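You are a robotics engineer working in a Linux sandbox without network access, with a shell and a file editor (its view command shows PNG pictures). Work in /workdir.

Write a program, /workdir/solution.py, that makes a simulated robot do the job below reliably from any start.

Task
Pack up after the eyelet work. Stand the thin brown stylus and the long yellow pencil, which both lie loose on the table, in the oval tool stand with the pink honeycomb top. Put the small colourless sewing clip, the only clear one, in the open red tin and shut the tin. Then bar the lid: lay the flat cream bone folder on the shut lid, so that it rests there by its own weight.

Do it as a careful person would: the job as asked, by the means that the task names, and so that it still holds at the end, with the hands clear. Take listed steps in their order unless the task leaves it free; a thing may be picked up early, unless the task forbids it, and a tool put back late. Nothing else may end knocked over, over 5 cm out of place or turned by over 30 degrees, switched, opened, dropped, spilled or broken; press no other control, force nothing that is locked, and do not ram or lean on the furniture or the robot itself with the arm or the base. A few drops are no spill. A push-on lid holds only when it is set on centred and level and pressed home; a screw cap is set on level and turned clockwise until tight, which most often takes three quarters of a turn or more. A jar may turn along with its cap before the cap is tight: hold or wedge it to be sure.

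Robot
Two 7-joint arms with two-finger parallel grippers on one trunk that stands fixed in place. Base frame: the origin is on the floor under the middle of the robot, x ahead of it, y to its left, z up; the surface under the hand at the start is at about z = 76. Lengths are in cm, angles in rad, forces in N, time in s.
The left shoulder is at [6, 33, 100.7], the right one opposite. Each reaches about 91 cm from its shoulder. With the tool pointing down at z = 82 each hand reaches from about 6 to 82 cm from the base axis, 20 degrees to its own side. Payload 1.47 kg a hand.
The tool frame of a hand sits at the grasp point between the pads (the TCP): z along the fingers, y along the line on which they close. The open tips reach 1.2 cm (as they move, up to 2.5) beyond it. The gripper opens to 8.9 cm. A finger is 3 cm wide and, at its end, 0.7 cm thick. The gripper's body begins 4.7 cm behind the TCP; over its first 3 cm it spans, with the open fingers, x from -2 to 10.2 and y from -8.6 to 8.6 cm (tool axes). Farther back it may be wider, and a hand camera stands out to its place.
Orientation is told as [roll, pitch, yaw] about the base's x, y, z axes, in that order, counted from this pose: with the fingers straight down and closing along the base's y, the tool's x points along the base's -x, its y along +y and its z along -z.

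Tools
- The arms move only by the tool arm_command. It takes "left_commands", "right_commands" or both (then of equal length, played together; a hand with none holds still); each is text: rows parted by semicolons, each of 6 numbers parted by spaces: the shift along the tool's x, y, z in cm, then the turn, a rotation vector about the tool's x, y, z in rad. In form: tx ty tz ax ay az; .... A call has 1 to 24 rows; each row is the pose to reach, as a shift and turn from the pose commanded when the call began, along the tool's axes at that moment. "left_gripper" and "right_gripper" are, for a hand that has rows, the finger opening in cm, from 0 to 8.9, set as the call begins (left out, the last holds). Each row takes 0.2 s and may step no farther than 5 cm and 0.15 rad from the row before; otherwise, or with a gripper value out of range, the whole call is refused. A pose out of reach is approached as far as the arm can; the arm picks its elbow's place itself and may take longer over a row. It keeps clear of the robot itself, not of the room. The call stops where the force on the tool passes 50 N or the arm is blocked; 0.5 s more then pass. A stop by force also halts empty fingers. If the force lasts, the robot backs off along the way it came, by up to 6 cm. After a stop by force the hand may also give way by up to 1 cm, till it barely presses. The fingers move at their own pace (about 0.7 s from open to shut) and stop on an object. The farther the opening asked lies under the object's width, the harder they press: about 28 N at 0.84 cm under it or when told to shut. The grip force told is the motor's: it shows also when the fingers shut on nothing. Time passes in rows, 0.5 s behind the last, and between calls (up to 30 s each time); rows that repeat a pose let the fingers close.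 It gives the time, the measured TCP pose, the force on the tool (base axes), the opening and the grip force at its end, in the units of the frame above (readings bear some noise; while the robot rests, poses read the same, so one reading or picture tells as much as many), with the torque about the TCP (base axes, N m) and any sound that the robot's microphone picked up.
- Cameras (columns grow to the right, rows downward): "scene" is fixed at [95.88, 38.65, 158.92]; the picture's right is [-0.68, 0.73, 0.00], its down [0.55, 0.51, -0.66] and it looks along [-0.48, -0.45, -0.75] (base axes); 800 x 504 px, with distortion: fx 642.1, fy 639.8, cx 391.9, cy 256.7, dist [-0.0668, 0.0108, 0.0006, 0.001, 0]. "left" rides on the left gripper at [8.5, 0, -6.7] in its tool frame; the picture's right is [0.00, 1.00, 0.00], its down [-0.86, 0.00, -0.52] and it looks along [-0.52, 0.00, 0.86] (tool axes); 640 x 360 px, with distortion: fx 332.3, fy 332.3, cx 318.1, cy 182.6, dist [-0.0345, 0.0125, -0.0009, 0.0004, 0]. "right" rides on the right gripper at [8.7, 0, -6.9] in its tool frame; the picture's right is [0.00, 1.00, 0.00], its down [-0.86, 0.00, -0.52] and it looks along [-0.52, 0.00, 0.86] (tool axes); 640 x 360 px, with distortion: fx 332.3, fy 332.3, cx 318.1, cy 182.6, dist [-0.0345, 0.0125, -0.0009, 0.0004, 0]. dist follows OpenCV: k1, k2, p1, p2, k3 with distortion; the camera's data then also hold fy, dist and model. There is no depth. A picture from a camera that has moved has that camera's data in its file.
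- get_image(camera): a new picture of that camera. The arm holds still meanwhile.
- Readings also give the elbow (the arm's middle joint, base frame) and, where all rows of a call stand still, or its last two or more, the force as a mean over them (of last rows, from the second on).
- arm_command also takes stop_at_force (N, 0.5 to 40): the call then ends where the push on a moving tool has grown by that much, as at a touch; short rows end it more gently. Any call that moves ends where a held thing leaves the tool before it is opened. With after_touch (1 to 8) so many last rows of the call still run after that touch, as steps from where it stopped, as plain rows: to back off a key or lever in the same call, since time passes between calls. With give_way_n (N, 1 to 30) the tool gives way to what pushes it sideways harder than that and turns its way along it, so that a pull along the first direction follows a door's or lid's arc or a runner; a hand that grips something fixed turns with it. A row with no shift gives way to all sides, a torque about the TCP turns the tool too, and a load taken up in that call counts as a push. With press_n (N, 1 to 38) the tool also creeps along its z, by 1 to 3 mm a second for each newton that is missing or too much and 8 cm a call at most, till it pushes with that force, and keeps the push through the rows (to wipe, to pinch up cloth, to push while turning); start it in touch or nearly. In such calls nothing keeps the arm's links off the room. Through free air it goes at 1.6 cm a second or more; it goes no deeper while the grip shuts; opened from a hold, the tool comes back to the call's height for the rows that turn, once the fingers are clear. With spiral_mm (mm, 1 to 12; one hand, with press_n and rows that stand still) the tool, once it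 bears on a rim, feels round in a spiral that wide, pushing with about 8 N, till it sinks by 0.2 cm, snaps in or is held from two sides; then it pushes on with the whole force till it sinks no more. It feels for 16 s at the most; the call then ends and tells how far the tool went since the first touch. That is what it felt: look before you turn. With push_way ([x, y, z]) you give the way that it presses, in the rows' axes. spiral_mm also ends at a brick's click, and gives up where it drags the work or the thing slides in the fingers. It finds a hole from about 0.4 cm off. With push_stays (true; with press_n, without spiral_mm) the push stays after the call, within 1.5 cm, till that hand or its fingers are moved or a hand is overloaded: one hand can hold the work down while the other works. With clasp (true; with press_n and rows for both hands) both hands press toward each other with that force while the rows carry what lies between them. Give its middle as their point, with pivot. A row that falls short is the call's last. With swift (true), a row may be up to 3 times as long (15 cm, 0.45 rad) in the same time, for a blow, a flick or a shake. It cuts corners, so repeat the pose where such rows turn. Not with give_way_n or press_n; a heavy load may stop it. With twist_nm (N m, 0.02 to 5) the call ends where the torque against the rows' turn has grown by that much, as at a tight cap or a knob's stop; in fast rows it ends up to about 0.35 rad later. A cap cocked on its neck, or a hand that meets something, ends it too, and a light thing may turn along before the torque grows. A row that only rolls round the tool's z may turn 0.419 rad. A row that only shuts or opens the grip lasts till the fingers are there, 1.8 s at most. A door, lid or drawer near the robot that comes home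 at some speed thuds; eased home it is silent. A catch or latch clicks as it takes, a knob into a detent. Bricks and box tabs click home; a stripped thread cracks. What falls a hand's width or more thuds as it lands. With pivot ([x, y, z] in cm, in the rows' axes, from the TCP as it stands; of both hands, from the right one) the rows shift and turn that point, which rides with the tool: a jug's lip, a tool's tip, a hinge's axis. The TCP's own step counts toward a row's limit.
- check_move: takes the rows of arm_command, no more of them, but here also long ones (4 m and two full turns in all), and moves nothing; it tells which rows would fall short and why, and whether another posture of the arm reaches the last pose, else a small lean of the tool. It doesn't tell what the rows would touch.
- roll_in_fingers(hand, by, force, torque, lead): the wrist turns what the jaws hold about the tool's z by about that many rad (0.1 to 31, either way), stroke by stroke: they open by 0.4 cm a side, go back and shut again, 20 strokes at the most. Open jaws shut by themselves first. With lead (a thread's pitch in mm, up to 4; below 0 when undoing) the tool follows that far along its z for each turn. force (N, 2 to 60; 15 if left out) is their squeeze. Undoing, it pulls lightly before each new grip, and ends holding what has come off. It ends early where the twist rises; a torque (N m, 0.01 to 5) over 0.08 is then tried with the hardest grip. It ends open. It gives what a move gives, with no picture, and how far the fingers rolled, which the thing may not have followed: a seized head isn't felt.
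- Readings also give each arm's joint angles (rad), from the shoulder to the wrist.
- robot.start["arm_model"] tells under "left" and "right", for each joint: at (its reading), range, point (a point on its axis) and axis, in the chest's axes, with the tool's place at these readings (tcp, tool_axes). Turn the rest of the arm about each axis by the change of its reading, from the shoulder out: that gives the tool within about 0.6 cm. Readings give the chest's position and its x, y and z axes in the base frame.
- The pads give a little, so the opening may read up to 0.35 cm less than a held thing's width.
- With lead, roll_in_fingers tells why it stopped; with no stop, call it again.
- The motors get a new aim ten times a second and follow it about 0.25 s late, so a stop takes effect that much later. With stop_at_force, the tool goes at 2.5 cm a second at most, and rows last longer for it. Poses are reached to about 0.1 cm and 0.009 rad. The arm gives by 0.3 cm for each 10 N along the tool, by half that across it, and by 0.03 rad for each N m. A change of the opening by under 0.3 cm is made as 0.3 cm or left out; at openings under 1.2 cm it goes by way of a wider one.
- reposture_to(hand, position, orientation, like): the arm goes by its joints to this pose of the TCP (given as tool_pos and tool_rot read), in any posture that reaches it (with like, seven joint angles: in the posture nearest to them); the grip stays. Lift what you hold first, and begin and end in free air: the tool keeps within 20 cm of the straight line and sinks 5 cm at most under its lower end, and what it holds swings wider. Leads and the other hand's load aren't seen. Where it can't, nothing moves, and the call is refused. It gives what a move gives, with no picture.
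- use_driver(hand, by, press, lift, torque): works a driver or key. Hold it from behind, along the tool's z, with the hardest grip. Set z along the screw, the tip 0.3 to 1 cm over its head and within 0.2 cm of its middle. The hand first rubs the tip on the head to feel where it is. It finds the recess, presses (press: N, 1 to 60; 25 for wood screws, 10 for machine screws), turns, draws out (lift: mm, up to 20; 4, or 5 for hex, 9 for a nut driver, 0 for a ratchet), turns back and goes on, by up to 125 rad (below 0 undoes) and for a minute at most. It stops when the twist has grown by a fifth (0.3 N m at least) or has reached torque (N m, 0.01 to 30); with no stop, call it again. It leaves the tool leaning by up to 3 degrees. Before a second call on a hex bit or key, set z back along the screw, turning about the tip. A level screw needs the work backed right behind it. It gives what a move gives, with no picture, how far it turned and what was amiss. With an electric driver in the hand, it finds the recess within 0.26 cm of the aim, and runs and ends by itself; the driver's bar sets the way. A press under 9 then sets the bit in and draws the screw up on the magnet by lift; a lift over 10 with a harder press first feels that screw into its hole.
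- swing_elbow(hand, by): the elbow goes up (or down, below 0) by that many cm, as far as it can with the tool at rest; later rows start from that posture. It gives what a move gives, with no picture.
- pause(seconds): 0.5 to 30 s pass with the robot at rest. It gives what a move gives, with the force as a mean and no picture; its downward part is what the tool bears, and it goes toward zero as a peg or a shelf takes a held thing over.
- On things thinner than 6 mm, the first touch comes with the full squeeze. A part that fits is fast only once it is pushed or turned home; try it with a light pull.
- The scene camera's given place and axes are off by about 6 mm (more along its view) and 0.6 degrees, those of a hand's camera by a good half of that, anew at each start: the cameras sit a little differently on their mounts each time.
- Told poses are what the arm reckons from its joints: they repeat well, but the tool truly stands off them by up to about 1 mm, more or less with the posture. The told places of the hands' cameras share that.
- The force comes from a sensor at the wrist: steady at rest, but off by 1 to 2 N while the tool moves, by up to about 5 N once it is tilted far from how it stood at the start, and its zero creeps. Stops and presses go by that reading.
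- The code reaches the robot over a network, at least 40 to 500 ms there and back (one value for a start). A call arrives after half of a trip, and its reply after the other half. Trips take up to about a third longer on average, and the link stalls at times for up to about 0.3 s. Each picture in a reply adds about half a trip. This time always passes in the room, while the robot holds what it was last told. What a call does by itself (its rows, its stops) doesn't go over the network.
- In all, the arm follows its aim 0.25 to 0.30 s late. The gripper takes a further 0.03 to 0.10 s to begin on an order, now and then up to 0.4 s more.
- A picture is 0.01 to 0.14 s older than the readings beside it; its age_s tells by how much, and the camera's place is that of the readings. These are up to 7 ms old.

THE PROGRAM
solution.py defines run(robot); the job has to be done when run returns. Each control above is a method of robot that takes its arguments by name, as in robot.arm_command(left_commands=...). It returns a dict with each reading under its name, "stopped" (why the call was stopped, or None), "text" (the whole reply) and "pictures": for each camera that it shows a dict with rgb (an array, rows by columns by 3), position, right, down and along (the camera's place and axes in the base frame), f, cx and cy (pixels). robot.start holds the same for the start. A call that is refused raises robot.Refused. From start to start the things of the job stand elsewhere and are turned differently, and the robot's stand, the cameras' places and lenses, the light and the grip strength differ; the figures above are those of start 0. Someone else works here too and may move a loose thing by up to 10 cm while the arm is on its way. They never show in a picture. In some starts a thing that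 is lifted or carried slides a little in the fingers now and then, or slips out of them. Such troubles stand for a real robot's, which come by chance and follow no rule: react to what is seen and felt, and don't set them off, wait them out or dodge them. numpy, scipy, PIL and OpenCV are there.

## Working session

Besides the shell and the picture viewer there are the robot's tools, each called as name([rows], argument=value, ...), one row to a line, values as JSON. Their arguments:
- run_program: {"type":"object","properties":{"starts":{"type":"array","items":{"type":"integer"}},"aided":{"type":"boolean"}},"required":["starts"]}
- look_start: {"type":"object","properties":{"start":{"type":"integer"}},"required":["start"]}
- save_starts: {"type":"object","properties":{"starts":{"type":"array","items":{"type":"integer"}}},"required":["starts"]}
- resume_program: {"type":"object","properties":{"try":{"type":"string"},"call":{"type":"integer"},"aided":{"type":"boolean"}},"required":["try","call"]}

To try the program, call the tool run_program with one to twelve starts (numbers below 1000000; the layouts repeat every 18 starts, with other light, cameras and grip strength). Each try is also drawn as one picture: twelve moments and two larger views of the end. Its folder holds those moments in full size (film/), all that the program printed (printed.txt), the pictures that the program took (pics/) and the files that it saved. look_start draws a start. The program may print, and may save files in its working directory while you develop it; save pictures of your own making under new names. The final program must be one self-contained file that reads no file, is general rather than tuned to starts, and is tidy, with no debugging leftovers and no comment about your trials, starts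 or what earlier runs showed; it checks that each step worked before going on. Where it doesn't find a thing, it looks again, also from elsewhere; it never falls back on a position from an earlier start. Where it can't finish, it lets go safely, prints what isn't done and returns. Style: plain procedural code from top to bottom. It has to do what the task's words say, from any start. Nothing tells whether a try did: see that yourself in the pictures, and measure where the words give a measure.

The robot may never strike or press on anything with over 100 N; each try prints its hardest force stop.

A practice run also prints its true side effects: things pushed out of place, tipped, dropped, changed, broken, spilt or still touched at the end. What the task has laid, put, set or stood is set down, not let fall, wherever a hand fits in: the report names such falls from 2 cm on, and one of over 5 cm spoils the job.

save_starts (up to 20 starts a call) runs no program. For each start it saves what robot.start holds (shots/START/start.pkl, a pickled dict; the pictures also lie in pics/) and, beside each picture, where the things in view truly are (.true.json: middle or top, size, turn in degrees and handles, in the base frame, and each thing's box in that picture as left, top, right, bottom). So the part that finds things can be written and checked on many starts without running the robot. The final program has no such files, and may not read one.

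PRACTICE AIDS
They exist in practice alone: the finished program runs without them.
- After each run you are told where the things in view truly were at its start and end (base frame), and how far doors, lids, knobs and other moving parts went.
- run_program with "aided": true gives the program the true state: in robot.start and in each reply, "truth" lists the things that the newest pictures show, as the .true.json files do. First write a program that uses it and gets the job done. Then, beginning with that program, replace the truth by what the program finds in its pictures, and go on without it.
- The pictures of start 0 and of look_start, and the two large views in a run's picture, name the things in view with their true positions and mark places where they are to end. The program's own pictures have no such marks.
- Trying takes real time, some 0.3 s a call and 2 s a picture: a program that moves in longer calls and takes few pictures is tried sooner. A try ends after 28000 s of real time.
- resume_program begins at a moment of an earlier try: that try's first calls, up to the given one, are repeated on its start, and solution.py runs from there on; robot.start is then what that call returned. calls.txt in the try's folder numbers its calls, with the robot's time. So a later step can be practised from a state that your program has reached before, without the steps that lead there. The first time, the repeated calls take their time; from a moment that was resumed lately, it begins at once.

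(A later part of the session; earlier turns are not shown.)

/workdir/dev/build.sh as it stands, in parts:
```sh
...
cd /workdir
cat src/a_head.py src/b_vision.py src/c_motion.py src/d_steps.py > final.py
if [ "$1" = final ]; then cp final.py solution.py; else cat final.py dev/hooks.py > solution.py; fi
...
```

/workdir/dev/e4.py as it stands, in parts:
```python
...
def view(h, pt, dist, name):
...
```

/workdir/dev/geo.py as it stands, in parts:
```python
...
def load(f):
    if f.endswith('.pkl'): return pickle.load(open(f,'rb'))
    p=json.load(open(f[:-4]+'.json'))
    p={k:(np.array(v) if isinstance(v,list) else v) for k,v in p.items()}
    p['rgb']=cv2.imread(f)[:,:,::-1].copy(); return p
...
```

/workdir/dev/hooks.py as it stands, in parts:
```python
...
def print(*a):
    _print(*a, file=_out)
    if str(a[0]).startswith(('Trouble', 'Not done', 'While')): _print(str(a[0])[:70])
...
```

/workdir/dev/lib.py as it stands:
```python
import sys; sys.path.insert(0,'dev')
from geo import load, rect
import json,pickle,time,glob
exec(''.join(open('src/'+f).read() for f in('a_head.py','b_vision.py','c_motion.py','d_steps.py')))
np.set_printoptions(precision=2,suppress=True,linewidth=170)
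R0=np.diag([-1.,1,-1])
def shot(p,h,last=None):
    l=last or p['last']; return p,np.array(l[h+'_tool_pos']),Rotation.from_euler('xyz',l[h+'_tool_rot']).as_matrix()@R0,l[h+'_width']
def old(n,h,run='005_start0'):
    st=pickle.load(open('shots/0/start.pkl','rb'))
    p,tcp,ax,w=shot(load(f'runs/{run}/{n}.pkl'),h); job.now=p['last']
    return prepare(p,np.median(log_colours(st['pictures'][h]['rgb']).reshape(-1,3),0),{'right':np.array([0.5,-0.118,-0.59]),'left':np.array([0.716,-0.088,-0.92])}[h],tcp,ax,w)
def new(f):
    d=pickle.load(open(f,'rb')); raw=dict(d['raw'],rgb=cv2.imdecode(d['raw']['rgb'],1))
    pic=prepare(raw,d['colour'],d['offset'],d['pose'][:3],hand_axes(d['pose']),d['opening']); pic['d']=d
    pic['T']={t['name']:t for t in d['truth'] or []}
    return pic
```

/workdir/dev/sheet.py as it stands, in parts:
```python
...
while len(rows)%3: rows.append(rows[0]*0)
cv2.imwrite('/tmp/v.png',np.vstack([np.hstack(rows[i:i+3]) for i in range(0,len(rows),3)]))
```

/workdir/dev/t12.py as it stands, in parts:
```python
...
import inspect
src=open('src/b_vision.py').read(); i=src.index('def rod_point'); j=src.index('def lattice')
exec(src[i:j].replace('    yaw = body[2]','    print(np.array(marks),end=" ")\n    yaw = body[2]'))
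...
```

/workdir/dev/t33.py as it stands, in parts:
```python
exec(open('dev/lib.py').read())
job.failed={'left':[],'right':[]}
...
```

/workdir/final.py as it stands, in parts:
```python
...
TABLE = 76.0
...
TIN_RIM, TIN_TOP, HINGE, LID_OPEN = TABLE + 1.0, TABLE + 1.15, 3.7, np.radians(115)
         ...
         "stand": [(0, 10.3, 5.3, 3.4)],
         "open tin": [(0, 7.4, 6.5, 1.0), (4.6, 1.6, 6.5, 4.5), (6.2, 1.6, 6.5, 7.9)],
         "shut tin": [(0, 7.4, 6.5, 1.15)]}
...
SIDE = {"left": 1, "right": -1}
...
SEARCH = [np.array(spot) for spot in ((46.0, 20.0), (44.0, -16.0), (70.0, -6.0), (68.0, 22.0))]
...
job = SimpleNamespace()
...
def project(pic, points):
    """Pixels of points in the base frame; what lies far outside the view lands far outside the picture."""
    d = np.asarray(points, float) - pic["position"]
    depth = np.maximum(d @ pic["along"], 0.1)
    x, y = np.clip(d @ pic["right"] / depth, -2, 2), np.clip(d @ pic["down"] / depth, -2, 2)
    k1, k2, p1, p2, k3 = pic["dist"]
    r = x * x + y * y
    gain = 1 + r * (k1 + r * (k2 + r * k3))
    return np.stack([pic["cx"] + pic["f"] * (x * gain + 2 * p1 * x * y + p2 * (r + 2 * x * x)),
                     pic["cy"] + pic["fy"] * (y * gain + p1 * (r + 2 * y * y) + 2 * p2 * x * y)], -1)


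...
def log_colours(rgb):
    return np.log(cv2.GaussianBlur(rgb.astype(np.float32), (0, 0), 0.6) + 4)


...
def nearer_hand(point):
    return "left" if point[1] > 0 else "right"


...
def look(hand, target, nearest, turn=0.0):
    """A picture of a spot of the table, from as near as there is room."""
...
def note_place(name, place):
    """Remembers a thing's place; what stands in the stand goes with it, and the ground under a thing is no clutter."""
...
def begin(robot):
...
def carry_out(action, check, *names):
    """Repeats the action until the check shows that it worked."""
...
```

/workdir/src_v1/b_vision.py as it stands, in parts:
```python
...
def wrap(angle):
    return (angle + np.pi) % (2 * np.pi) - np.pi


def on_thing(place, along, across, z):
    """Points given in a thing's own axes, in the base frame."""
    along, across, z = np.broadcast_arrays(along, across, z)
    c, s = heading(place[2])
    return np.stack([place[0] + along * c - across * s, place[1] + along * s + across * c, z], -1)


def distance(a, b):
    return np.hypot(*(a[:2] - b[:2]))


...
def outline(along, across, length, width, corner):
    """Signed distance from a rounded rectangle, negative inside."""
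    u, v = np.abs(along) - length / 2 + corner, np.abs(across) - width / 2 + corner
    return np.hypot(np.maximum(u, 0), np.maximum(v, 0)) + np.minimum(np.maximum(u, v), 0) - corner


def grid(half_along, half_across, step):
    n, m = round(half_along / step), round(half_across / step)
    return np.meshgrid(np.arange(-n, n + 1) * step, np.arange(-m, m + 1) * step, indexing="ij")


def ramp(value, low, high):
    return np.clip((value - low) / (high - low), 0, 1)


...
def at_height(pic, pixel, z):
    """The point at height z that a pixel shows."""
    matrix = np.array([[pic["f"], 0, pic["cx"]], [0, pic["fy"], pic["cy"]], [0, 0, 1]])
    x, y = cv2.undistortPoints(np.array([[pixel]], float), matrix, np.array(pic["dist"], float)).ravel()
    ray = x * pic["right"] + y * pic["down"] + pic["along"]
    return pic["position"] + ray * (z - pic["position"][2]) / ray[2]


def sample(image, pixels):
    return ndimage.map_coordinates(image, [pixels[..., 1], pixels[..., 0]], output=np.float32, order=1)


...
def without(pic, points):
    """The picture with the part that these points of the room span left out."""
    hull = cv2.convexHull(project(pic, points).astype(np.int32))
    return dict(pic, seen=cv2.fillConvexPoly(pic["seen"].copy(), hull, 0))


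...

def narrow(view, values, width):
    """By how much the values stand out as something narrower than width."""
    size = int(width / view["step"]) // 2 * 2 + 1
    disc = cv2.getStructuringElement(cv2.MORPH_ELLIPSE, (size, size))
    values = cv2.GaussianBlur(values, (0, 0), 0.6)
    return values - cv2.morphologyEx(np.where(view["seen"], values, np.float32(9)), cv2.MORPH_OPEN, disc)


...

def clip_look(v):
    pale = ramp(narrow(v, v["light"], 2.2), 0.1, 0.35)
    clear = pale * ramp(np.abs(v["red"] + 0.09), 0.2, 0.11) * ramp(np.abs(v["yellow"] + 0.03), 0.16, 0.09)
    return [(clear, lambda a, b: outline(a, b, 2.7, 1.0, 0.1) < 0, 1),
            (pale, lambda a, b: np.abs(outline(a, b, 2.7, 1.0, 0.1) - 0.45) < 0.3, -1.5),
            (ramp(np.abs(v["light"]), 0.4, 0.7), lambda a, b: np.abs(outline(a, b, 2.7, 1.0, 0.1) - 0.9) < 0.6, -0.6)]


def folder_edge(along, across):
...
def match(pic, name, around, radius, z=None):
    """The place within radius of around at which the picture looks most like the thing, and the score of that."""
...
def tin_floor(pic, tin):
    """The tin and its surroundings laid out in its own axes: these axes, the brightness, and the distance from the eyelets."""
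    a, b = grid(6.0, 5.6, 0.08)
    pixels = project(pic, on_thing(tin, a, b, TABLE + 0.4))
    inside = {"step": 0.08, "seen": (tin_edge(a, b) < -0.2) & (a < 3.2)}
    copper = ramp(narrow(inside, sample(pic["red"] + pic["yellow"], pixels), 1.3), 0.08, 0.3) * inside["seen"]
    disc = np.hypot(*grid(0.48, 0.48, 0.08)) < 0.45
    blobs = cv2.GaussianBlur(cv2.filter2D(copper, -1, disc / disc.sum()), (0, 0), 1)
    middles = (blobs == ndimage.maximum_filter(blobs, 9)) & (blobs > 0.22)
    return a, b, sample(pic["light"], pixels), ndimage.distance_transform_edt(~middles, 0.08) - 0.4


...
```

View /tmp/v2.png

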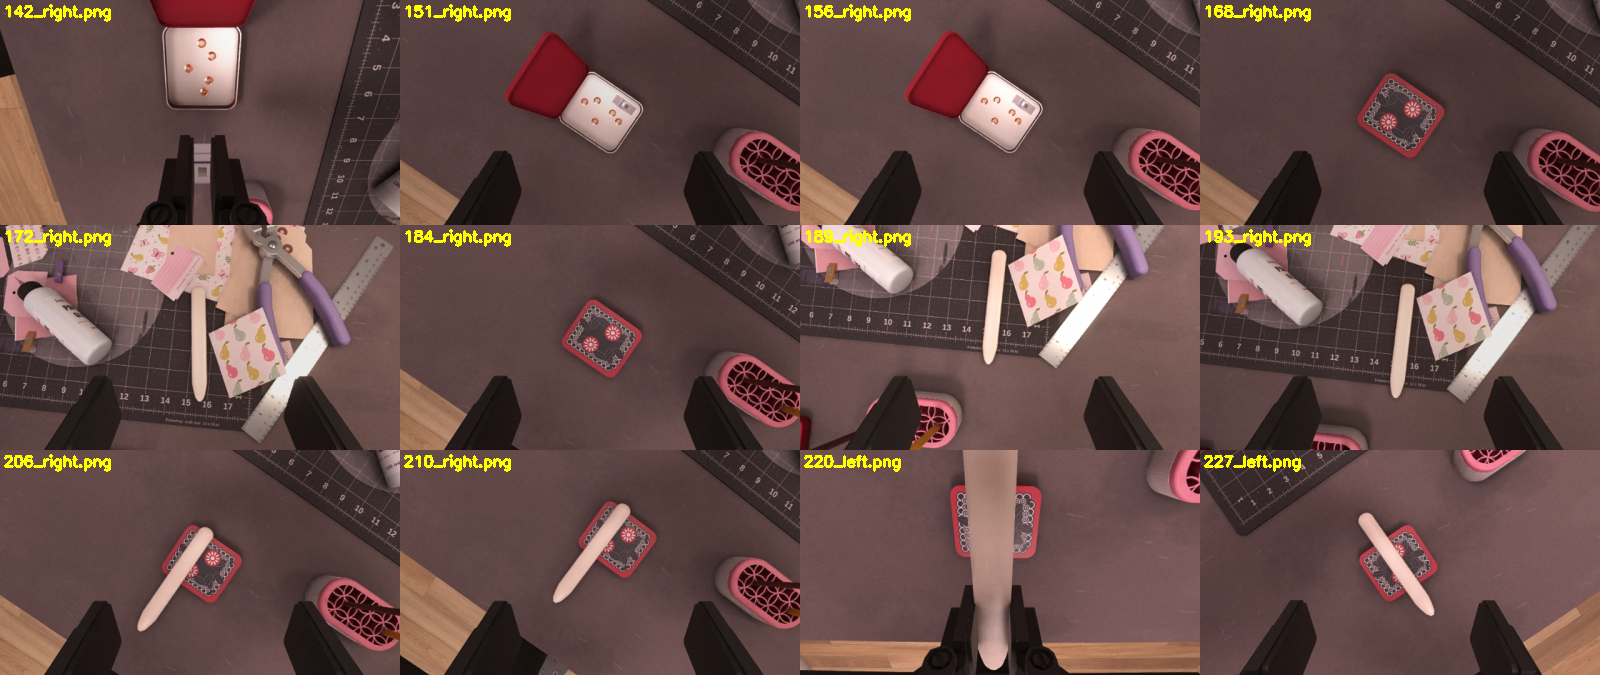

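run_program(starts=[212], aided=true)

```text
start 212: the program ran to its end; ended at 1520 s after 691 calls; force stops 0; side effects: none; picture: runs/041_start212/film.png
truly, at the start (base frame, cm): pencil middle [32.5, -31.8, 76.4], turned -90.0 degrees; tool stand middle [50.0, -18.0, 77.7], turned -90.0 degrees; embossing stylus middle [31.0, -10.9, 76.3], turned -90.0 degrees; sewing clip middle [46.0, 12.0, 76.3], turned -90.0 degrees; eyelet tin middle [45.0, 0.0, 76.5], turned -90.0 degrees; tin lid middle [45.0, 5.4, 80.4], turned to 115.0 degrees (shut 0.0, open 115.0); bone folder middle [68.6, -26.1, 76.5], turned -174.0 degrees; clip jaw middle [46.0, 11.8, 76.6], turned to -0.0 degrees (shut 0.0, open 32.0); eyelet middle [45.0, 2.2, 76.3], turned -53.0 degrees; eyelet middle [43.8, 0.0, 76.3], turned -53.0 degrees; eyelet middle [45.9, 1.1, 76.3], turned -53.0 degrees; eyelet middle [45.7, -1.1, 76.3], turned -53.0 degrees; eyelet middle [45.3, -2.2, 76.3], turned -53.0 degrees; pear card middle [67.5, -31.8, 77.6], turned 23.0 degrees; offcut card middle [67.9, -37.1, 76.0], turned 19.0 degrees; plain gift tag middle [58.3, 26.5, 76.0], turned 121.0 degrees
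truly, at the end (base frame, cm): pencil middle [50.1, -20.9, 83.9], turned 139.0 degrees; tool stand middle [50.0, -18.0, 77.7], turned -90.0 degrees; embossing stylus middle [49.3, -15.3, 82.9], turned -168.0 degrees; sewing clip middle [47.3, 6.9, 76.5], turned -177.0 degrees; eyelet tin middle [45.0, 0.0, 76.5], turned -90.0 degrees; tin lid middle [45.0, 5.4, 80.4], turned to 115.0 degrees (shut 0.0, open 115.0); bone folder middle [68.6, -26.1, 76.5], turned -174.0 degrees; plain gift tag middle [58.3, 26.5, 76.0], turned 121.0 degrees; plain gift tag middle [61.0, 36.2, 76.0], turned 38.0 degrees; tag end middle [60.6, 27.9, 76.0], turned to 0.0 degrees (shut 0.0, open 80.0); tag end middle [62.6, 34.1, 76.0], turned to 0.0 degrees (shut 0.0, open 80.0); album page middle [62.5, 46.5, 76.0], turned -73.0 degrees; pear card middle [67.5, -31.8, 77.6], turned 23.0 degrees; clip jaw middle [47.1, 6.7, 76.5], turned to -0.0 degrees (shut 0.0, open 32.0); rubber stamp middle [60.0, -66.0, 79.2], turned -80.0 degrees; ruler middle [71.6, -42.1, 76.2], turned -33.0 degrees
truly, parts that move: tin lid turns from 0 (shut) to 115 (open) degrees: 115 at the start, 115 to 115 on the way, 115 at the end; clip jaw turns from 0 (shut) to 32 (open) degrees: -0 at the start, -0 to 2 on the way, -0 at the end; tag end turns from 0 (shut) to 80 (open) degrees: 0 at the start, 0 to 0 on the way, 0 at the end; tag end turns from 0 (shut) to 80 (open) degrees: 0 at the start, 0 to 0 on the way, 0 at the end; clip jaw turns from 0 (shut) to 32 (open) degrees: 2 at the start, 2 to 2 on the way, 2 at the end; booklet cover turns from 0 (shut) to 178 (open) degrees: -0 at the start, -0 to -0 on the way, -0 at the end; clip jaw turns from 0 (shut) to 32 (open) degrees: 2.1 at the start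, 2.1 to 2.1 on the way, 2.1 at the end; tag end turns from 0 (shut) to 80 (open) degrees: -0 at the start, -0 to -0 on the way, -0 at the end
Trouble: the fingers have lost the clip
Trouble: the clip wasn't found
Trouble: the clip wasn't found
Trouble: the clip wasn't found
Trouble: the clip wasn't found
Trouble: the clip wasn't found
Trouble: the clip wasn't found
Trouble: the clip wasn't found
Trouble: the clip wasn't found
Trouble: the clip wasn't found
Not done: put the clip in the tin
Not done: shut the tin
Not done: lay the folder on the lid
```

```bash
cd /workdir; grep -n "Trouble" runs/041_start212/log.txt | head -3; n=$(grep -n "Trouble" runs/041_start212/log.txt | head -1 | cut -d: -f1); sed -n "$((n-9)),$((n+3))p" runs/041_start212/log.txt | cut -c1-200; sed -n "$n,\$p" runs/041_start212/log.txt | grep -E "PIC|match \('clip|Trouble" | head -52 | cut -c1-100 | sed 's/offset.*//' | paste - - | cut -c1-170; grep -n "" runs/041_start212/calls.txt | sed -n '108,125p' | tr '\n' ';'
```

```text
197:Trouble: the fingers have lost the clip
291:Trouble: the clip wasn't found
392:Trouble: the clip wasn't found
   231.6 put_clip/pinch/travel/move l 16 [46.   11.99 89.35 -1.57  0.   -0.29] w 2.28 F [0.4, -0.2, -0.4]   
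   234.9 put_clip/pinch/travel/move l 3 [46.02 12.06 82.81 -1.57 -0.   -0.3 ] w 2.28 F [0.0, 0.2, -0.1]   
   236.9 put_clip/pinch/lower/move l 1 [46.02 12.02 79.88 -1.57  0.   -0.3 ] w 2.28 F [0.2, -0.1, -0.3]   
   238.8 put_clip/pinch/lower/move l 7 [46.03 12.01 78.83 -1.57  0.   -0.3 ] w 2.28 F [0.3, -0.2, 0.0] stopped in row  
     lower -0.02
   240.5 put_clip/pinch/move l 4 [45.99 12.05 80.29 -1.57  0.   -0.3 ] w 1.0 F [0.0, -0.4, -0.2]   ([46.0, 12.0, 77.7], -90.0, 0)
   242.5 put_clip/follow/travel/move l 6 [46.01 12.   88.32 -1.57  0.   -0.3 ] w 1.0 F [-0.1, 0.4, -0.3]   ([46.0, 12.0, 85.8], -90.0, 0)
  MOVED sewing clip [46.0, 12.0, 85.8] -90.0 -> [47.3, 6.9, 76.5] -177.0 90
   243.9 put_clip/follow/travel/move l 6 [43.73  7.3  88.25 -1.24  0.09 -0.28] w 0.0 F [0.1, 0.1, 0.0] stopped in row  
Trouble: the fingers have lost the clip
   244.8 clip_in_tin/find/look/travel/move l 1 [43.72  7.37 89.35 -1.24  0.09 -0.28] w 0.0 F [-0.2, 0.0, -0.4]   
   247.2 clip_in_tin/find/look/travel/move l 8 [43.75  0.85 90.13 -0.71  0.29 -0.25] w 8.88 F [0.1, -0.2, -0.2]   
  PIC p20_clip_in_tin-find-look offset [ 0.05 -0.12  0.08] real 344
Trouble: the fingers have lost the clip	  PIC p20_clip_in_tin-find-look 
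  PIC p21_put_clip-find-look 	  PIC p22_put_clip-find-look 
     match ('clip', array([47.32,  6.94, -0.04]), 0.49)	  PIC p23_put_clip-find-guesses-look 
     match ('clip', array([ 48.72, -13.78,   0.4 ]), 0.24)	  PIC p24_put_clip-find-guesses-look 
     match ('clip', array([47.38,  6.82,  3.05]), 0.68)	  PIC p25_put_clip-find-look 
     match ('clip', array([48.32,  6.35,  1.84]), 0.22)	  PIC p26_put_clip-find-guesses-look 
     match ('clip', array([ 62.06, -17.72,  -0.1 ]), 0.4)	  PIC p27_put_clip-find-guesses-look 
     match ('clip', array([61.68,  7.69,  3.05]), 0.17)	  PIC p28_put_clip-find-guesses-look 
     match ('clip', array([ 70.68, -19.57,   3.04]), 0.62)	  PIC p29_put_clip-find-look 
     match ('clip', array([ 70.55, -19.53,   3.07]), 0.55)	  PIC p30_put_clip-find-guesses-look 
     match ('clip', array([47.38,  6.87, -0.09]), 0.7)	  PIC p31_put_clip-find-look 
     match ('clip', array([47.35,  7.11,  2.94]), 0.21)	  PIC p32_put_clip-find-guesses-look 
     match ('clip', array([47.43,  6.99,  0.02]), 0.61)	  PIC p33_put_clip-find-look 
     match ('clip', array([48.32,  6.32,  1.85]), 0.22)	  PIC p34_put_clip-find-guesses-look 
     match ('clip', array([ 64.59, -12.29,   1.69]), 0.42)	  PIC p35_put_clip-find-guesses-look 
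     match ('clip', array([62.2 ,  0.45, -0.12]), 0.29)	  PIC p36_put_clip-find-guesses-look 
     match ('clip', array([ 70.79, -19.39,   2.98]), 0.55)	  PIC p37_put_clip-find-look 
     match ('clip', array([ 70.52, -19.53,   3.07]), 0.49)	Trouble: the clip wasn't found
  PIC p38_clip_in_tin-find-look 	  PIC p39_put_clip-find-look 
  PIC p40_put_clip-find-look 	     match ('clip', array([47.35,  6.95, -0.03]), 0.48)
  PIC p41_put_clip-find-guesses-look 	     match ('clip', array([59.76,  0.08,  1.57]), 0.25)
  PIC p42_put_clip-find-guesses-look 	     match ('clip', array([47.29,  6.77,  3.05]), 0.67)
  PIC p43_put_clip-find-look 	     match ('clip', array([48.3 ,  6.37,  1.85]), 0.22)
  PIC p44_put_clip-find-guesses-look 	     match ('clip', array([ 62.1 , -17.61,  -0.  ]), 0.39)
  PIC p45_put_clip-find-guesses-look 	     match ('clip', array([62.19,  2.57,  3.03]), 0.19)
  PIC p46_put_clip-find-guesses-look 	     match ('clip', array([ 70.59, -19.63,   3.06]), 0.65)
108:108 227.6 s arm_command;109:109 231.6 s arm_command;110:110 234.9 s arm_command;111:111 236.9 s arm_command;112:112 238.8 s arm_command;113:113 240.5 s arm_command;114:114 242.5 s arm_command;115:115 243.9 s arm_command;116:116 244.8 s arm_command;117:117 247.2 s arm_command;118:118 247.3 s get_image;119:119 251.6 s arm_command;120:120 255.5 s arm_command;121:121 260.3 s arm_command;122:122 260.5 s get_image;123:123 262.6 s arm_command;124:124 263.7 s arm_command;125:125 266.4 s arm_command;
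```

```bash
cd /workdir; cat > dev/t41.py <<'E'
exec(open('dev/lib.py').read())
ims=[]
for n in (22,24,25,30,31,32):
    f=glob.glob('runs/041_start212/p%02d_*.pkl'%n)[0]; p=new(f)
    u,v=project(p,np.array([47.3,6.9,76.5])).astype(int)
    im=cv2.copyMakeBorder(p['rgb'][...,::-1],60,60,60,60,0)[v:v+120,u:u+120]
    im=cv2.resize(im,None,fx=3.4,fy=3.4,interpolation=cv2.INTER_CUBIC); cv2.putText(im,'p%d'%n,(3,16),0,0.6,(0,255,255),2); ims.append(im)
    print(n,p['position'])
cv2.imwrite('/tmp/v.png',np.vstack([np.hstack(ims[:3]),np.hstack(ims[3:])]))
E
python dev/t41.py
```

```text
22 [44.89  8.61 97.39]
24 [ 56.53  16.87 110.24]
25 [51.82 -0.73 97.8 ]
30 [ 53.91  18.34 108.84]
31 [48.17  7.51 97.53]
32 [ 54.49  32.81 108.74]
```

View /tmp/v.png

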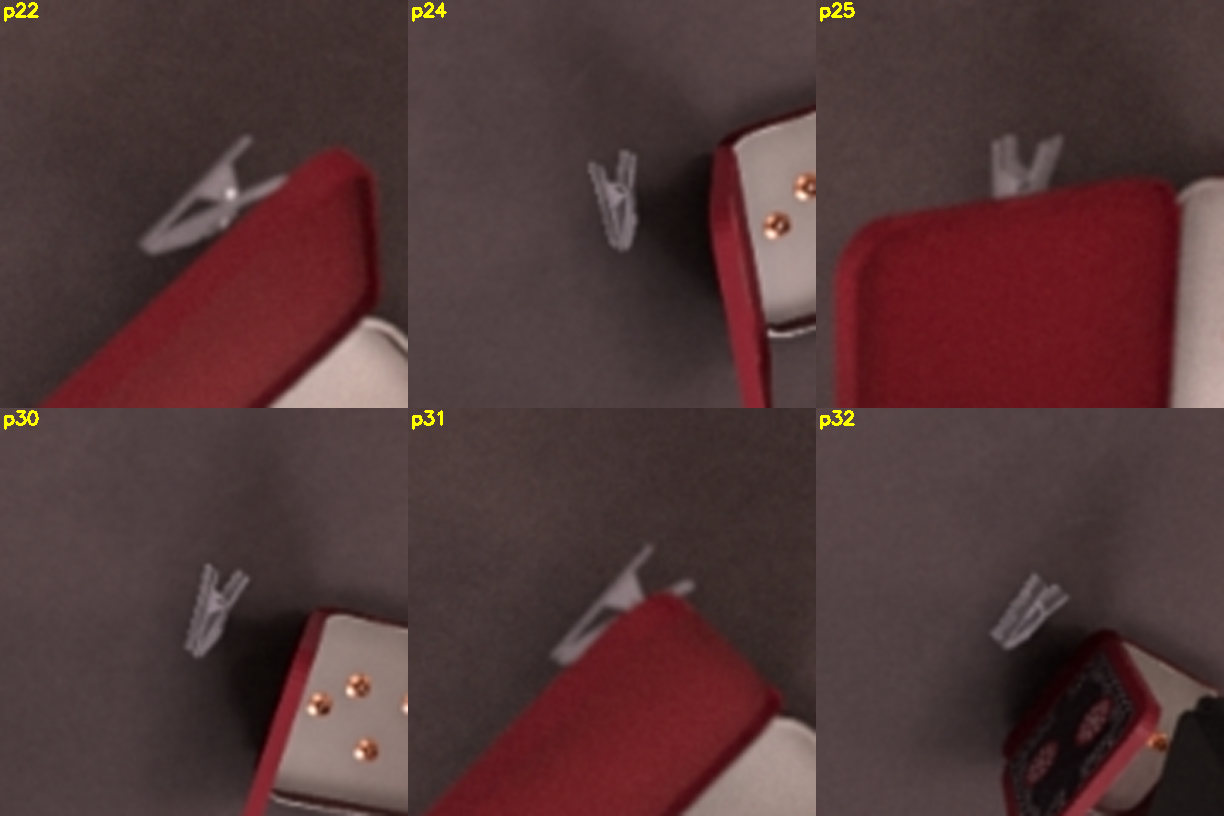

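```bash
cd /workdir; cat > dev/t42.py <<'E'
exec(open('dev/lib.py').read())
idx=[]
for f in sorted(glob.glob('runs/0[234]*_start*/p*.pkl')):
    if 'put_clip' not in f or 'follow' in f: continue
    try: d=pickle.load(open(f,'rb'))
    except Exception: continue
    if not d.get('truth') or 'raw' not in d or d.get('load'): continue
    cs=[t for t in d['truth'] if t['name']=='sewing clip']
    st=[t for t in d['truth'] if t['name'] in('eyelet tin',)]
    tin=d['places'].get('open tin')
    if tin is None: continue
    cs=[t for t in cs if t['centre'][0]<tin[0]+14.5]
    idx.append((f,cs[0]['centre'] if cs else None,cs[0].get('yaw') if cs else None,cs[0].get('tilt') if cs else None,tin))
pickle.dump(idx,open('/tmp/clipidx.pkl','wb'))
from collections import Counter
print(len(idx),Counter(None if i[3] is None else int(round(i[3]/30)*30) for i in idx))
print(Counter(i[0].split('/')[1] for i in idx if i[3] and i[3]>20))
ims=[]
for n in (28,29,37,26,34):
    f=glob.glob('runs/041_start212/p%02d_*.pkl'%n)[0]; p=new(f)
    u,v=project(p,np.array([70.6,-19.5,76.5] if n not in(26,34) else [62.1,-17.7,76.5] if n==26 else [64.6,-12.3,76.5])).astype(int)
    im=cv2.copyMakeBorder(p['rgb'][...,::-1],60,60,60,60,0)[v:v+120,u:u+120]
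    im=cv2.resize(im,None,fx=2,fy=2,interpolation=cv2.INTER_CUBIC); cv2.putText(im,'p%d'%n,(3,16),0,0.6,(0,255,255),2); ims.append(im)
cv2.imwrite('/tmp/v.png',np.hstack(ims))
E
python dev/t42.py
```

```text
279 Counter({90: 154, 0: 122, None: 3})
Counter({'041_start212': 154})
```

View /tmp/v.png

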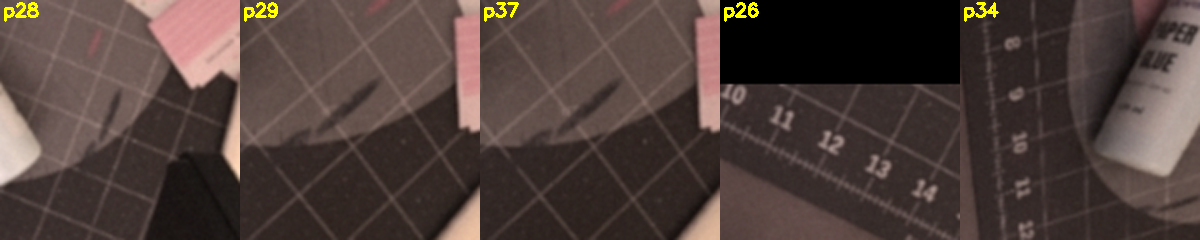

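```bash
cd /workdir; python - <<'E'
import glob,re
SH={0:(0,0),1:(-10,5),9:(-10,5),2:(-5,5),3:(-10,-10),14:(-10,-10),17:(-10,-10),4:(-5,10),5:(0,10),6:(-5,0),11:(-5,0),16:(-5,0),7:(-5,-5),8:(-10,0),10:(5,5),12:(5,-10),13:(5,-10),15:(0,-10)}
nr=0
for f in sorted(glob.glob('runs/0[234]*_start*/log.txt')):
    L=open(f).read().split('\n'); n=int(f.split('start')[1].split('/')[0]); sx,sy=SH[n%18]
    if len(L)>150: nr+=1
    for i,l in enumerate(L):
        if l.startswith('Trouble: the fingers have lost'):
            name=l.split()[-1]
            mv=[m for m in L[i-3:i+12] if 'MOVED' in m and name in m]
            where=L[i-1].split()[1] if L[i-1].split() else ''
            s=''
            if mv:
                v=re.findall(r'\[([^\]]*)\]',mv[-1]); a=[float(x) for x in v[1].split(',')]; b=[float(x) for x in re.findall(r'\[([^\]]*)\]',mv[0])[0].split(',')]
                s='from z %.0f to (%.1f %.1f %.1f) %s'%(b[2]-76,a[0]-sx,a[1]-sy,a[2],mv[-1].split(']')[-1])
            nxt=[m for m in L[i+1:] if m.startswith(('Trouble','Done','Not'))][:1]
            rep=any('/pinch/' in m for m in L[i+1:i+1+[k for k,m in enumerate(L[i+1:]) if m.startswith(('Trouble','Done','Not'))][0]]) if nxt else None
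            print(f.split('/')[1][:12],name,where[-32:],s,'repick' if rep else 'NO', nxt and nxt[0][:22])
print(nr)
E
```

```text
036_start146 folder lay_folder/follow/travel/move from z 11 to (71.4 0.1 76.5)  -147.0 179 repick Done: lay the folder o
037_start157 clip put_clip/pinch/move  repick Done: put the clip in 
037_start172 folder lay_folder/follow/travel/move from z 2 to (69.7 -17.2 76.5)  -175.0 0 repick Trouble: the fingers h
037_start172 folder lay_folder/follow/travel/move from z 2 to (67.8 -17.1 76.5)  -179.0 2 repick Done: lay the folder o
037_start178 clip put_clip/pinch/move  repick Done: put the clip in 
041_start212 clip put_clip/follow/travel/move from z 10 to (57.3 16.9 76.5)  -177.0 90 NO Trouble: the clip wasn
49
```

```bash
cd /workdir; sed -n '158,200p' runs/040_start212/calls.txt | tr '\n' ';'; cat > dev/x9.py <<'E'


def run(robot):
    start = dict(robot.start, pictures={h: robot.get_image(camera=h)["pictures"][h] for h in SIDE})
    robot.start = start
    begin(robot)
    job.table_colour = {h: np.median(log_colours(cv2.imread('/workdir/runs/040_start212/pics/000_%s.png' % h)[..., ::-1]).reshape(-1, 3), 0) for h in SIDE} if False else TC
    job.bare[:] = False
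    job.busy = "right"
    job.standing = {"pencil": np.array([[50.1, -21.0, 79.4], [50.1, -20.8, 91.4]]), "stylus": np.array([[49.6, -15.6, 79.4], [48.9, -15.2, 89.4]])}
    job.places["stand"] = np.array([50, -18, -np.pi / 2])
    for spot in SEARCH[:3]: look(nearer_hand(spot), spot, 38)
    note_place("stand", np.array([50, -18, -np.pi / 2])); note_place("shut tin", np.array([45, -0.1, np.pi / 2]))
    job.places["folder"] = np.array([58, -11.0, 0]); job.set_down["folder"] = False
    print(carry_out(lay_folder, folder_on_lid))
E
python - <<'E'
exec(open('/workdir/final.py').read())
tc={h: np.median(log_colours(cv2.imread('/workdir/runs/040_start212/pics/000_%s.png' % h)[..., ::-1]).reshape(-1, 3), 0).tolist() for h in SIDE}
s=open('/workdir/dev/x9.py').read()
import re
s=re.sub(r"job.table_colour = .* else TC","job.table_colour = {h: np.array(v) for h, v in %r.items()}"%tc,s)
open('/workdir/dev/x9.py','w').write(s)
E
cat final.py dev/hooks.py dev/x9.py > solution.py
```

```text
158 347.5 s arm_command;159 347.6 s get_image;160 350.0 s arm_command;161 351.5 s arm_command;162 354.3 s arm_command;163 354.4 s get_image;164 356.9 s arm_command;165 359.2 s arm_command;166 366.1 s arm_command;167 368.1 s arm_command;168 370.0 s arm_command;169 372.0 s arm_command;170 373.9 s arm_command;171 375.9 s arm_command;172 378.2 s arm_command;173 378.3 s get_image;174 380.3 s arm_command;175 382.3 s arm_command;176 384.6 s arm_command;177 384.8 s get_image;178 387.9 s arm_command;179 390.2 s arm_command;180 396.5 s arm_command;181 398.4 s arm_command;182 400.4 s arm_command;183 402.3 s arm_command;184 403.9 s arm_command;185 406.2 s arm_command;186 408.3 s arm_command;187 409.8 s arm_command;188 411.0 s arm_command;189 412.1 s arm_command;190 414.0 s arm_command;191 415.9 s arm_command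;192 418.3 s arm_command;193 418.4 s get_image;194 420.6 s arm_command;195 422.5 s arm_command;196 425.4 s arm_command;197 425.6 s get_image;198 428.8 s arm_command;199 431.5 s arm_command;200 435.6 s arm_command;
```

resume_program(try="040_start212", call=197, aided=true)

```text
start 212: the program ran to its end; ended at 711 s after 132 calls; force stops 0; side effects: none; picture: runs/042_start212/film.png
truly, at the start (base frame, cm): pencil middle [32.5, -31.8, 76.4], turned -90.0 degrees; tool stand middle [50.0, -18.0, 77.7], turned -90.0 degrees; embossing stylus middle [31.0, -10.9, 76.3], turned -90.0 degrees; sewing clip middle [46.0, 12.0, 76.3], turned -90.0 degrees; eyelet tin middle [45.0, 0.0, 76.5], turned -90.0 degrees; tin lid middle [45.0, 5.4, 80.4], turned to 115.0 degrees (shut 0.0, open 115.0); bone folder middle [68.6, -26.1, 76.5], turned -174.0 degrees; clip jaw middle [46.0, 11.8, 76.6], turned to -0.0 degrees (shut 0.0, open 32.0); eyelet middle [45.0, 2.2, 76.3], turned -53.0 degrees; eyelet middle [43.8, 0.0, 76.3], turned -53.0 degrees; eyelet middle [45.9, 1.1, 76.3], turned -53.0 degrees; eyelet middle [45.7, -1.1, 76.3], turned -53.0 degrees; eyelet middle [45.3, -2.2, 76.3], turned -53.0 degrees; pear card middle [67.5, -31.8, 77.6], turned 23.0 degrees; offcut card middle [67.9, -37.1, 76.0], turned 19.0 degrees; plain gift tag middle [58.3, 26.5, 76.0], turned 121.0 degrees
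truly, at the end (base frame, cm): pencil middle [50.1, -20.9, 83.9], turned 139.0 degrees; tool stand middle [49.9, -18.1, 77.7], turned -89.0 degrees; embossing stylus middle [49.1, -15.4, 82.9], turned -165.0 degrees; eyelet tin middle [45.2, -0.4, 76.5], turned -90.0 degrees; tin lid middle [45.2, -0.4, 77.2], turned to 1.1 degrees (shut 0.0, open 115.0); bone folder middle [45.1, -0.4, 77.6], turned -134.0 degrees; clip jaw middle [66.8, -4.8, 76.8], turned to 2.0 degrees (shut 0.0, open 32.0); sewing clip middle [66.7, -4.8, 76.5], turned 4.0 degrees; glue bottle middle [70.1, -8.6, 78.2], turned 145.0 degrees; booklet cover middle [71.4, -5.8, 76.4], turned to -0.0 degrees (shut 0.0, open 178.0); booklet middle [71.4, -5.7, 76.3], turned -78.0 degrees; tag end middle [73.0, -0.9, 76.6], turned to -0.0 degrees (shut 0.0, open 80.0); floral-backed gift tag middle [73.0, -3.4, 76.5], turned -177.0 degrees; plain gift tag middle [58.3, 26.5, 76.0], turned 121.0 degrees; plain gift tag middle [61.0, 36.2, 76.0], turned 38.0 degrees; clip jaw middle [76.0, -6.7, 76.8], turned to 2.1 degrees (shut 0.0, open 32.0)
truly, parts that move: tin lid turns from 0 (shut) to 115 (open) degrees: 115 at the start, 0.1 to 115 on the way, 1.1 at the end; clip jaw turns from 0 (shut) to 32 (open) degrees: -0 at the start, -0 to 2 on the way, -0 at the end; tag end turns from 0 (shut) to 80 (open) degrees: 0 at the start, 0 to 0 on the way, 0 at the end; tag end turns from 0 (shut) to 80 (open) degrees: 0 at the start, 0 to 0 on the way, 0 at the end; clip jaw turns from 0 (shut) to 32 (open) degrees: 2 at the start, 2 to 2 on the way, 2 at the end; booklet cover turns from 0 (shut) to 178 (open) degrees: -0 at the start, -0 to -0 on the way, -0 at the end; clip jaw turns from 0 (shut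) to 32 (open) degrees: 2.1 at the start, 2.1 to 2.1 on the way, 2.1 at the end; tag end turns from 0 (shut) to 80 (open) degrees: -0 at the start, -0 to -0 on the way, -0 at the end
Trouble: the fingers have lost the folder
Trouble: stopped in row 1 (right hand): the held thing left the tool; 
Trouble: the fingers didn't get the folder squarely
While putting the folder back: the fingers have lost the folder
Trouble: the fingers have lost the folder
Trouble: the fingers didn't get the folder squarely
Trouble: the fingers didn't get the folder squarely
Trouble: the fingers didn't get the folder squarely
While putting the folder back: the fingers have lost the folder
```

```bash
cd /workdir; r=$(ls -d runs/*start212 | tail -1); echo $r; grep -E "plan|pinch/(lower/)?move|lower -?[0-9]|Trouble|recognise \('folder|MOVED|put_back/l|True|False" $r/log.txt | cut -c1-190
```

```text
runs/042_start212
     recognise ('folder', array([57.77, -9.23,  3.99]), ([57.7, -9.3, 76.5], -131.0, 178))
     plan ('right', (np.float64(0.0), 3.141592653589793, 0), array([45.  , -0.1 ,  3.93]))
   464.1 lay_folder/pinch/lower/move r 2 [57.73 -9.17 79.71  0.85 -0.    0.  ] w 3.2 F [-0.2, 0.5, 0.1]   
   466.0 lay_folder/pinch/lower/move r 7 [57.81 -9.24 78.69  0.84 -0.   -0.  ] w 3.2 F [-0.4, 0.3, 0.4] stopped in row  
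     lower -0.03
   468.3 lay_folder/pinch/move r 4 [57.78 -9.23 80.15  0.84 -0.   -0.  ] w 0.0 F [-0.1, 0.3, 0.2] stopped in row  
Trouble: the fingers have lost the folder
Trouble: stopped in row 1 (right hand): the held thing left the tool; the commanded pose is now the measured one
     recognise ('folder', array([57.59, -8.88,  4.05]), ([57.5, -8.9, 76.4], -128.0, 178))
     plan ('right', (np.float64(0.0), 3.141592653589793, 0), array([45.  , -0.1 ,  3.93]))
   491.3 lay_folder/pinch/lower/move r 2 [57.57 -8.87 79.72  0.9  -0.    0.01] w 3.2 F [0.2, 0.6, 0.3]   
   493.3 lay_folder/pinch/lower/move r 7 [57.6  -8.88 78.69  0.9   0.   -0.01] w 3.2 F [-0.1, 0.4, 0.5] stopped in row  
     lower -0.03
   495.0 lay_folder/pinch/move r 4 [57.57 -8.89 80.15  0.9   0.   -0.01] w 0.4 F [0.2, 0.4, -0.1]   ([57.5, -8.9, 77.2], -128.0, 100)
Trouble: the fingers didn't get the folder squarely
  MOVED bone folder [57.5, -8.9, 77.2] -128.0 -> [56.8, -8.1, 76.4] -131.0 2
     recognise ('folder', None, ([56.8, -8.1, 76.4], -131.0, 2))
     recognise ('folder', array([56.89, -8.13,  4.  ]), ([56.8, -8.1, 76.4], -131.0, 2))
     plan ('left', (np.float64(0.0), 3.141592653589793, 0), array([44.98, -0.16,  3.92]))
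   524.6 lay_folder/pinch/lower/move l 1 [56.96 -8.11 79.72  0.85  0.   -0.  ] w 3.12 F [0.4, -0.1, -0.5]   
   526.7 lay_folder/pinch/lower/move l 7 [56.85 -8.18 78.65  0.86  0.   -0.  ] w 3.12 F [0.1, 0.2, 0.1] stopped in row  
     lower -0.07
  MOVED bone folder [56.8, -8.1, 76.4] -131.0 -> [57.7, -8.7, 76.5] -129.0 178
   528.7 lay_folder/pinch/move l 4 [56.89 -8.23 80.1   0.86 -0.    0.  ] w 0.0 F [0.2, -0.5, -0.4] stopped in row  
Trouble: the fingers have lost the folder
     recognise ('folder', None, ([57.7, -8.7, 76.5], -129.0, 178))
     recognise ('folder', array([57.73, -8.78,  4.02]), ([57.7, -8.7, 76.5], -129.0, 178))
     plan ('left', (np.float64(0.0), 3.141592653589793, 0), array([44.96, -0.09,  3.92]))
   561.4 lay_folder/pinch/lower/move l 2 [57.77 -8.78 79.66  0.87 -0.    0.  ] w 3.16 F [0.3, -0.3, -0.5]   
   563.4 lay_folder/pinch/lower/move l 7 [57.81 -8.82 78.65  0.88 -0.   -0.  ] w 3.16 F [0.6, -0.7, 0.3] stopped in row  
     lower -0.07
   565.3 lay_folder/pinch/move l 4 [57.76 -8.78 80.13  0.88 -0.01 -0.  ] w 0.56 F [0.2, -0.1, -0.6]   ([57.6, -8.7, 77.4], -130.0, 114)
Trouble: the fingers didn't get the folder squarely
   574.0 put_back/lower/move l 1 [57.79 -8.85 79.78  0.88 -0.   -0.  ] w 0.56 F [0.6, -0.3, 0.3] stopped in row  ([57.7, -8.7, 77.0], -130.0, 114)
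     lower 1.13
   575.1 put_back/let_go/set_opening l 1 [57.78 -8.84 79.77  0.88 -0.   -0.  ] w 1.88 F [0.4, -0.3, -0.2]   
     recognise ('folder', None, ([57.8, -8.8, 76.5], -131.0, 178))
     recognise ('folder', array([57.81, -8.85,  4.  ]), ([57.8, -8.8, 76.5], -131.0, 178))
     plan ('right', (np.float64(0.0), 3.141592653589793, 0), array([44.95, -0.1 ,  3.93]))
   608.2 lay_folder/pinch/lower/move r 2 [57.86 -8.85 79.78  0.86  0.01 -0.01] w 3.16 F [0.1, 0.4, 0.0]   
   610.4 lay_folder/pinch/lower/move r 8 [57.8  -8.84 78.71  0.86 -0.    0.  ] w 3.16 F [-0.2, 0.1, 0.4] stopped in row  
     lower -0.01
   612.3 lay_folder/pinch/move r 4 [57.76 -8.87 80.14  0.86 -0.   -0.  ] w 0.48 F [0.1, 0.0, -0.4]   ([57.6, -8.7, 77.3], -131.0, 114)
Trouble: the fingers didn't get the folder squarely
   619.9 put_back/lower/move r 1 [57.85 -8.71 79.89  0.86 -0.    0.  ] w 0.48 F [-0.9, 0.1, 2.8]   ([57.7, -8.6, 77.0], -131.0, 114)
   621.1 put_back/lower/move r 7 [57.88 -8.74 79.89  0.86  0.    0.01] w 0.48 F [0.1, -0.2, 0.8] stopped in row  ([57.7, -8.6, 77.0], -131.0, 115)
     lower 1.18
   622.2 put_back/let_go/set_opening r 1 [57.83 -8.74 79.84  0.86  0.    0.01] w 1.8 F [0.0, 0.1, -0.1]   
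     recognise ('folder', None, ([57.8, -8.7, 76.5], -131.0, 178))
     recognise ('folder', array([57.8 , -8.72,  4.  ]), ([57.8, -8.7, 76.5], -131.0, 178))
     plan ('left', (np.float64(-1.0), 3.141592653589793, 0), array([45.03, -0.19,  3.92]))
   648.8 lay_folder/pinch/lower/move l 1 [58.46 -7.97 79.74  0.86 -0.   -0.  ] w 3.2 F [-0.3, -0.1, -0.4]   
   650.8 lay_folder/pinch/lower/move l 7 [58.51 -7.95 78.67  0.86 -0.   -0.  ] w 3.2 F [-0.2, 0.1, 0.6] stopped in row  
     lower -0.05
   652.5 lay_folder/pinch/move l 4 [58.46 -7.92 80.14  0.86  0.    0.01] w 0.52 F [0.5, -0.5, -0.5]   ([57.7, -8.6, 77.3], -131.0, 114)
Trouble: the fingers didn't get the folder squarely
  MOVED bone folder [57.7, -8.6, 77.3] -131.0 -> [54.6, -6.0, 76.4] -140.0 179
     recognise ('folder', None, ([54.6, -6.0, 76.4], -140.0, 179))
     recognise ('folder', array([54.64, -6.08,  3.83]), ([54.6, -6.0, 76.4], -140.0, 179))
     recognise ('folder', array([54.63, -6.08,  3.83]), ([54.6, -6.0, 76.4], -140.0, 179))
     plan ('right', (np.float64(0.0), 3.141592653589793, 0), array([44.96, -0.07,  3.93]))
   692.7 lay_folder/pinch/lower/move r 2 [54.62 -6.1  79.7   0.69  0.   -0.  ] w 3.16 F [-0.1, 0.3, 0.1]   
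   694.8 lay_folder/pinch/lower/move r 7 [54.65 -6.02 78.52  0.69  0.   -0.  ] w 3.16 F [-0.3, -0.1, 0.4] stopped in row  
     lower -0.2
   696.5 lay_folder/pinch/move r 4 [54.61 -6.05 80.    0.69 -0.    0.  ] w 1.84 F [-0.4, 0.3, -0.8]   ([54.6, -6.1, 77.9], -140.0, 179)
     lower 0.13
     recognise ('folder', array([45.08, -0.5 ,  3.93]), ([45.1, -0.4, 77.6], -134.0, 179))
True
```

```bash
cd /workdir; python - <<'E'
import re
def sub(f,a,b):
    s=open(f).read(); assert s.count(a)==1,(f,a,s.count(a)); open(f,'w').write(s.replace(a,b))
B,C,D='src/b_vision.py','src/c_motion.py','src/d_steps.py'
sub(B,'''def clip_look(v):
    pale = ramp(narrow(v, v["light"], 2.2), 0.1, 0.35)
    clear = pale * ramp(np.abs(v["red"] + 0.09), 0.2, 0.11) * ramp(np.abs(v["yellow"] + 0.03), 0.16, 0.09)
    return [(clear, lambda a, b: outline(a, b, 2.7, 1.0, 0.1) < 0, 1),
''','''def clip_look(v):
    """On its side the clip shows as an open V, so gaps in it are filled."""
    pale = ramp(narrow(v, v["light"], 2.2), 0.1, 0.35)
    clear = pale * ramp(v["light"], -0.05, 0.15) * ramp(np.abs(v["red"] + 0.09), 0.2, 0.11) * ramp(np.abs(v["yellow"] + 0.03), 0.16, 0.09)
    clear = cv2.morphologyEx(clear, cv2.MORPH_CLOSE, disc(v, 0.8))
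    return [(clear, lambda a, b: outline(a, b, 2.7, 1.0, 0.1) < 0, 0.6),
            (clear, lambda a, b: outline(a, b, 2.0, 0.5, 0.1) < 0, 0.4),
''')
sub(B,'''def narrow(view, values, width):
    """By how much the values stand out as something narrower than width."""
    size = int(width / view["step"]) // 2 * 2 + 1
    disc = cv2.getStructuringElement(cv2.MORPH_ELLIPSE, (size, size))
    values = cv2.GaussianBlur(values, (0, 0), 0.6)
    return values - cv2.morphologyEx(np.where(view["seen"], values, np.float32(9)), cv2.MORPH_OPEN, disc)
''','''def disc(view, width):
    size = int(width / view["step"]) // 2 * 2 + 1
    return cv2.getStructuringElement(cv2.MORPH_ELLIPSE, (size, size))


def narrow(view, values, width):
    """By how much the values stand out as something narrower than width."""
    values = cv2.GaussianBlur(values, (0, 0), 0.6)
    return values - cv2.morphologyEx(np.where(view["seen"], values, np.float32(9)), cv2.MORPH_OPEN, disc(view, width))
''')
sub(B,'''    disc = np.hypot(*grid(0.48, 0.48, 0.08)) < 0.45
    blobs = cv2.GaussianBlur(cv2.filter2D(copper, -1, disc / disc.sum()), (0, 0), 1)''','''    eyelet = np.hypot(*grid(0.48, 0.48, 0.08)) < 0.45
    blobs = cv2.GaussianBlur(cv2.filter2D(copper, -1, eyelet / eyelet.sum()), (0, 0), 1)''')
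E
cat > dev/t43.py <<'E'
exec(open('dev/lib.py').read())
from multiprocessing import Pool
idx=pickle.load(open('/tmp/clipidx.pkl','rb'))
idx=[i for i in idx if '041' not in i[0] or int(i[0].split('/p')[1].split('_')[0])<56]
def one(i):
    f,c,yaw,tilt,tin=i
    p=new(f); p=without(p,on_thing(tin,[-4,-4,4,4],[-3.5,3.5,3.5,-3.5],TIN_RIM))
    at=at_height(p,(320,180),TABLE)
    far=p['position'][2]-TABLE
    place,s=match(p,'clip',at,22 if 'guesses' in f else 11)
    d=distance(place,np.array(c)) if c else 99
    li=sample(p['light'],project(p,on_thing(place,np.linspace(-1,1,9),0,76.55))).mean()
    return f.split('/')[1][:12]+' '+f.split('/')[2][:3],round(far),round(s,2),round(d,2),round(np.degrees(wrap(2*(place[2]-np.radians(yaw or 0)))/2)),tilt,round(float(li),2)
R=Pool(6).map(one,idx)
T=[r for r in R if r[3]<1 and r[5]<30]; print('flat',len(T),'score',np.percentile([r[2] for r in T],[0,5,50]),'err',np.percentile([r[3] for r in T],[50,95,100]),'yaw',np.percentile([abs(r[4]) for r in T],[50,95,100]),'light',np.percentile([r[6] for r in T],[0,5,50]))
print('side',[r[1:5]+r[6:] for r in R if r[3]<1 and r[5]>30])
print('false',sorted([(r[2],r[1],r[6],r[0]) for r in R if r[3]>=1])[::-1][:8])
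E
python dev/t43.py 2>&1 | sed 's/np.float64//g'; git -C . status 2>/dev/null | head -1
```

```text
flat 91 score [0.63 0.73 0.97] err [0.12 0.32 0.52] yaw [1. 4. 5.] light [0.31 0.39 0.55]
side [(21, (0.59), (0.04), -6, 0.16), (34, (0.75), (0.13), -8, 0.26), (33, (0.76), (0.11), -9, 0.29), (22, (0.29), (0.19), -7, 0.07), (33, (0.63), (0.17), -2, 0.14), (21, (0.59), (0.07), -6, 0.14), (34, (0.74), (0.13), -9, 0.25), (33, (0.75), (0.08), -9, 0.27), (21, (0.27), (0.2), -3, 0.04), (33, (0.61), (0.19), -2, 0.12)]
false [((0.7), 35, 0.33, '041_start212 p28'), ((0.7), 35, 0.3, '041_start212 p46'), ((0.6), 31, 0.19, '041_start212 p36'), ((0.58), 31, 0.17, '041_start212 p55'), ((0.57), 21, 0.21, '041_start212 p29'), ((0.48), 21, 0.15, '041_start212 p37'), ((0.46), 23, 0.15, '041_start212 p53'), ((0.46), 21, 0.14, '041_start212 p47')]
```

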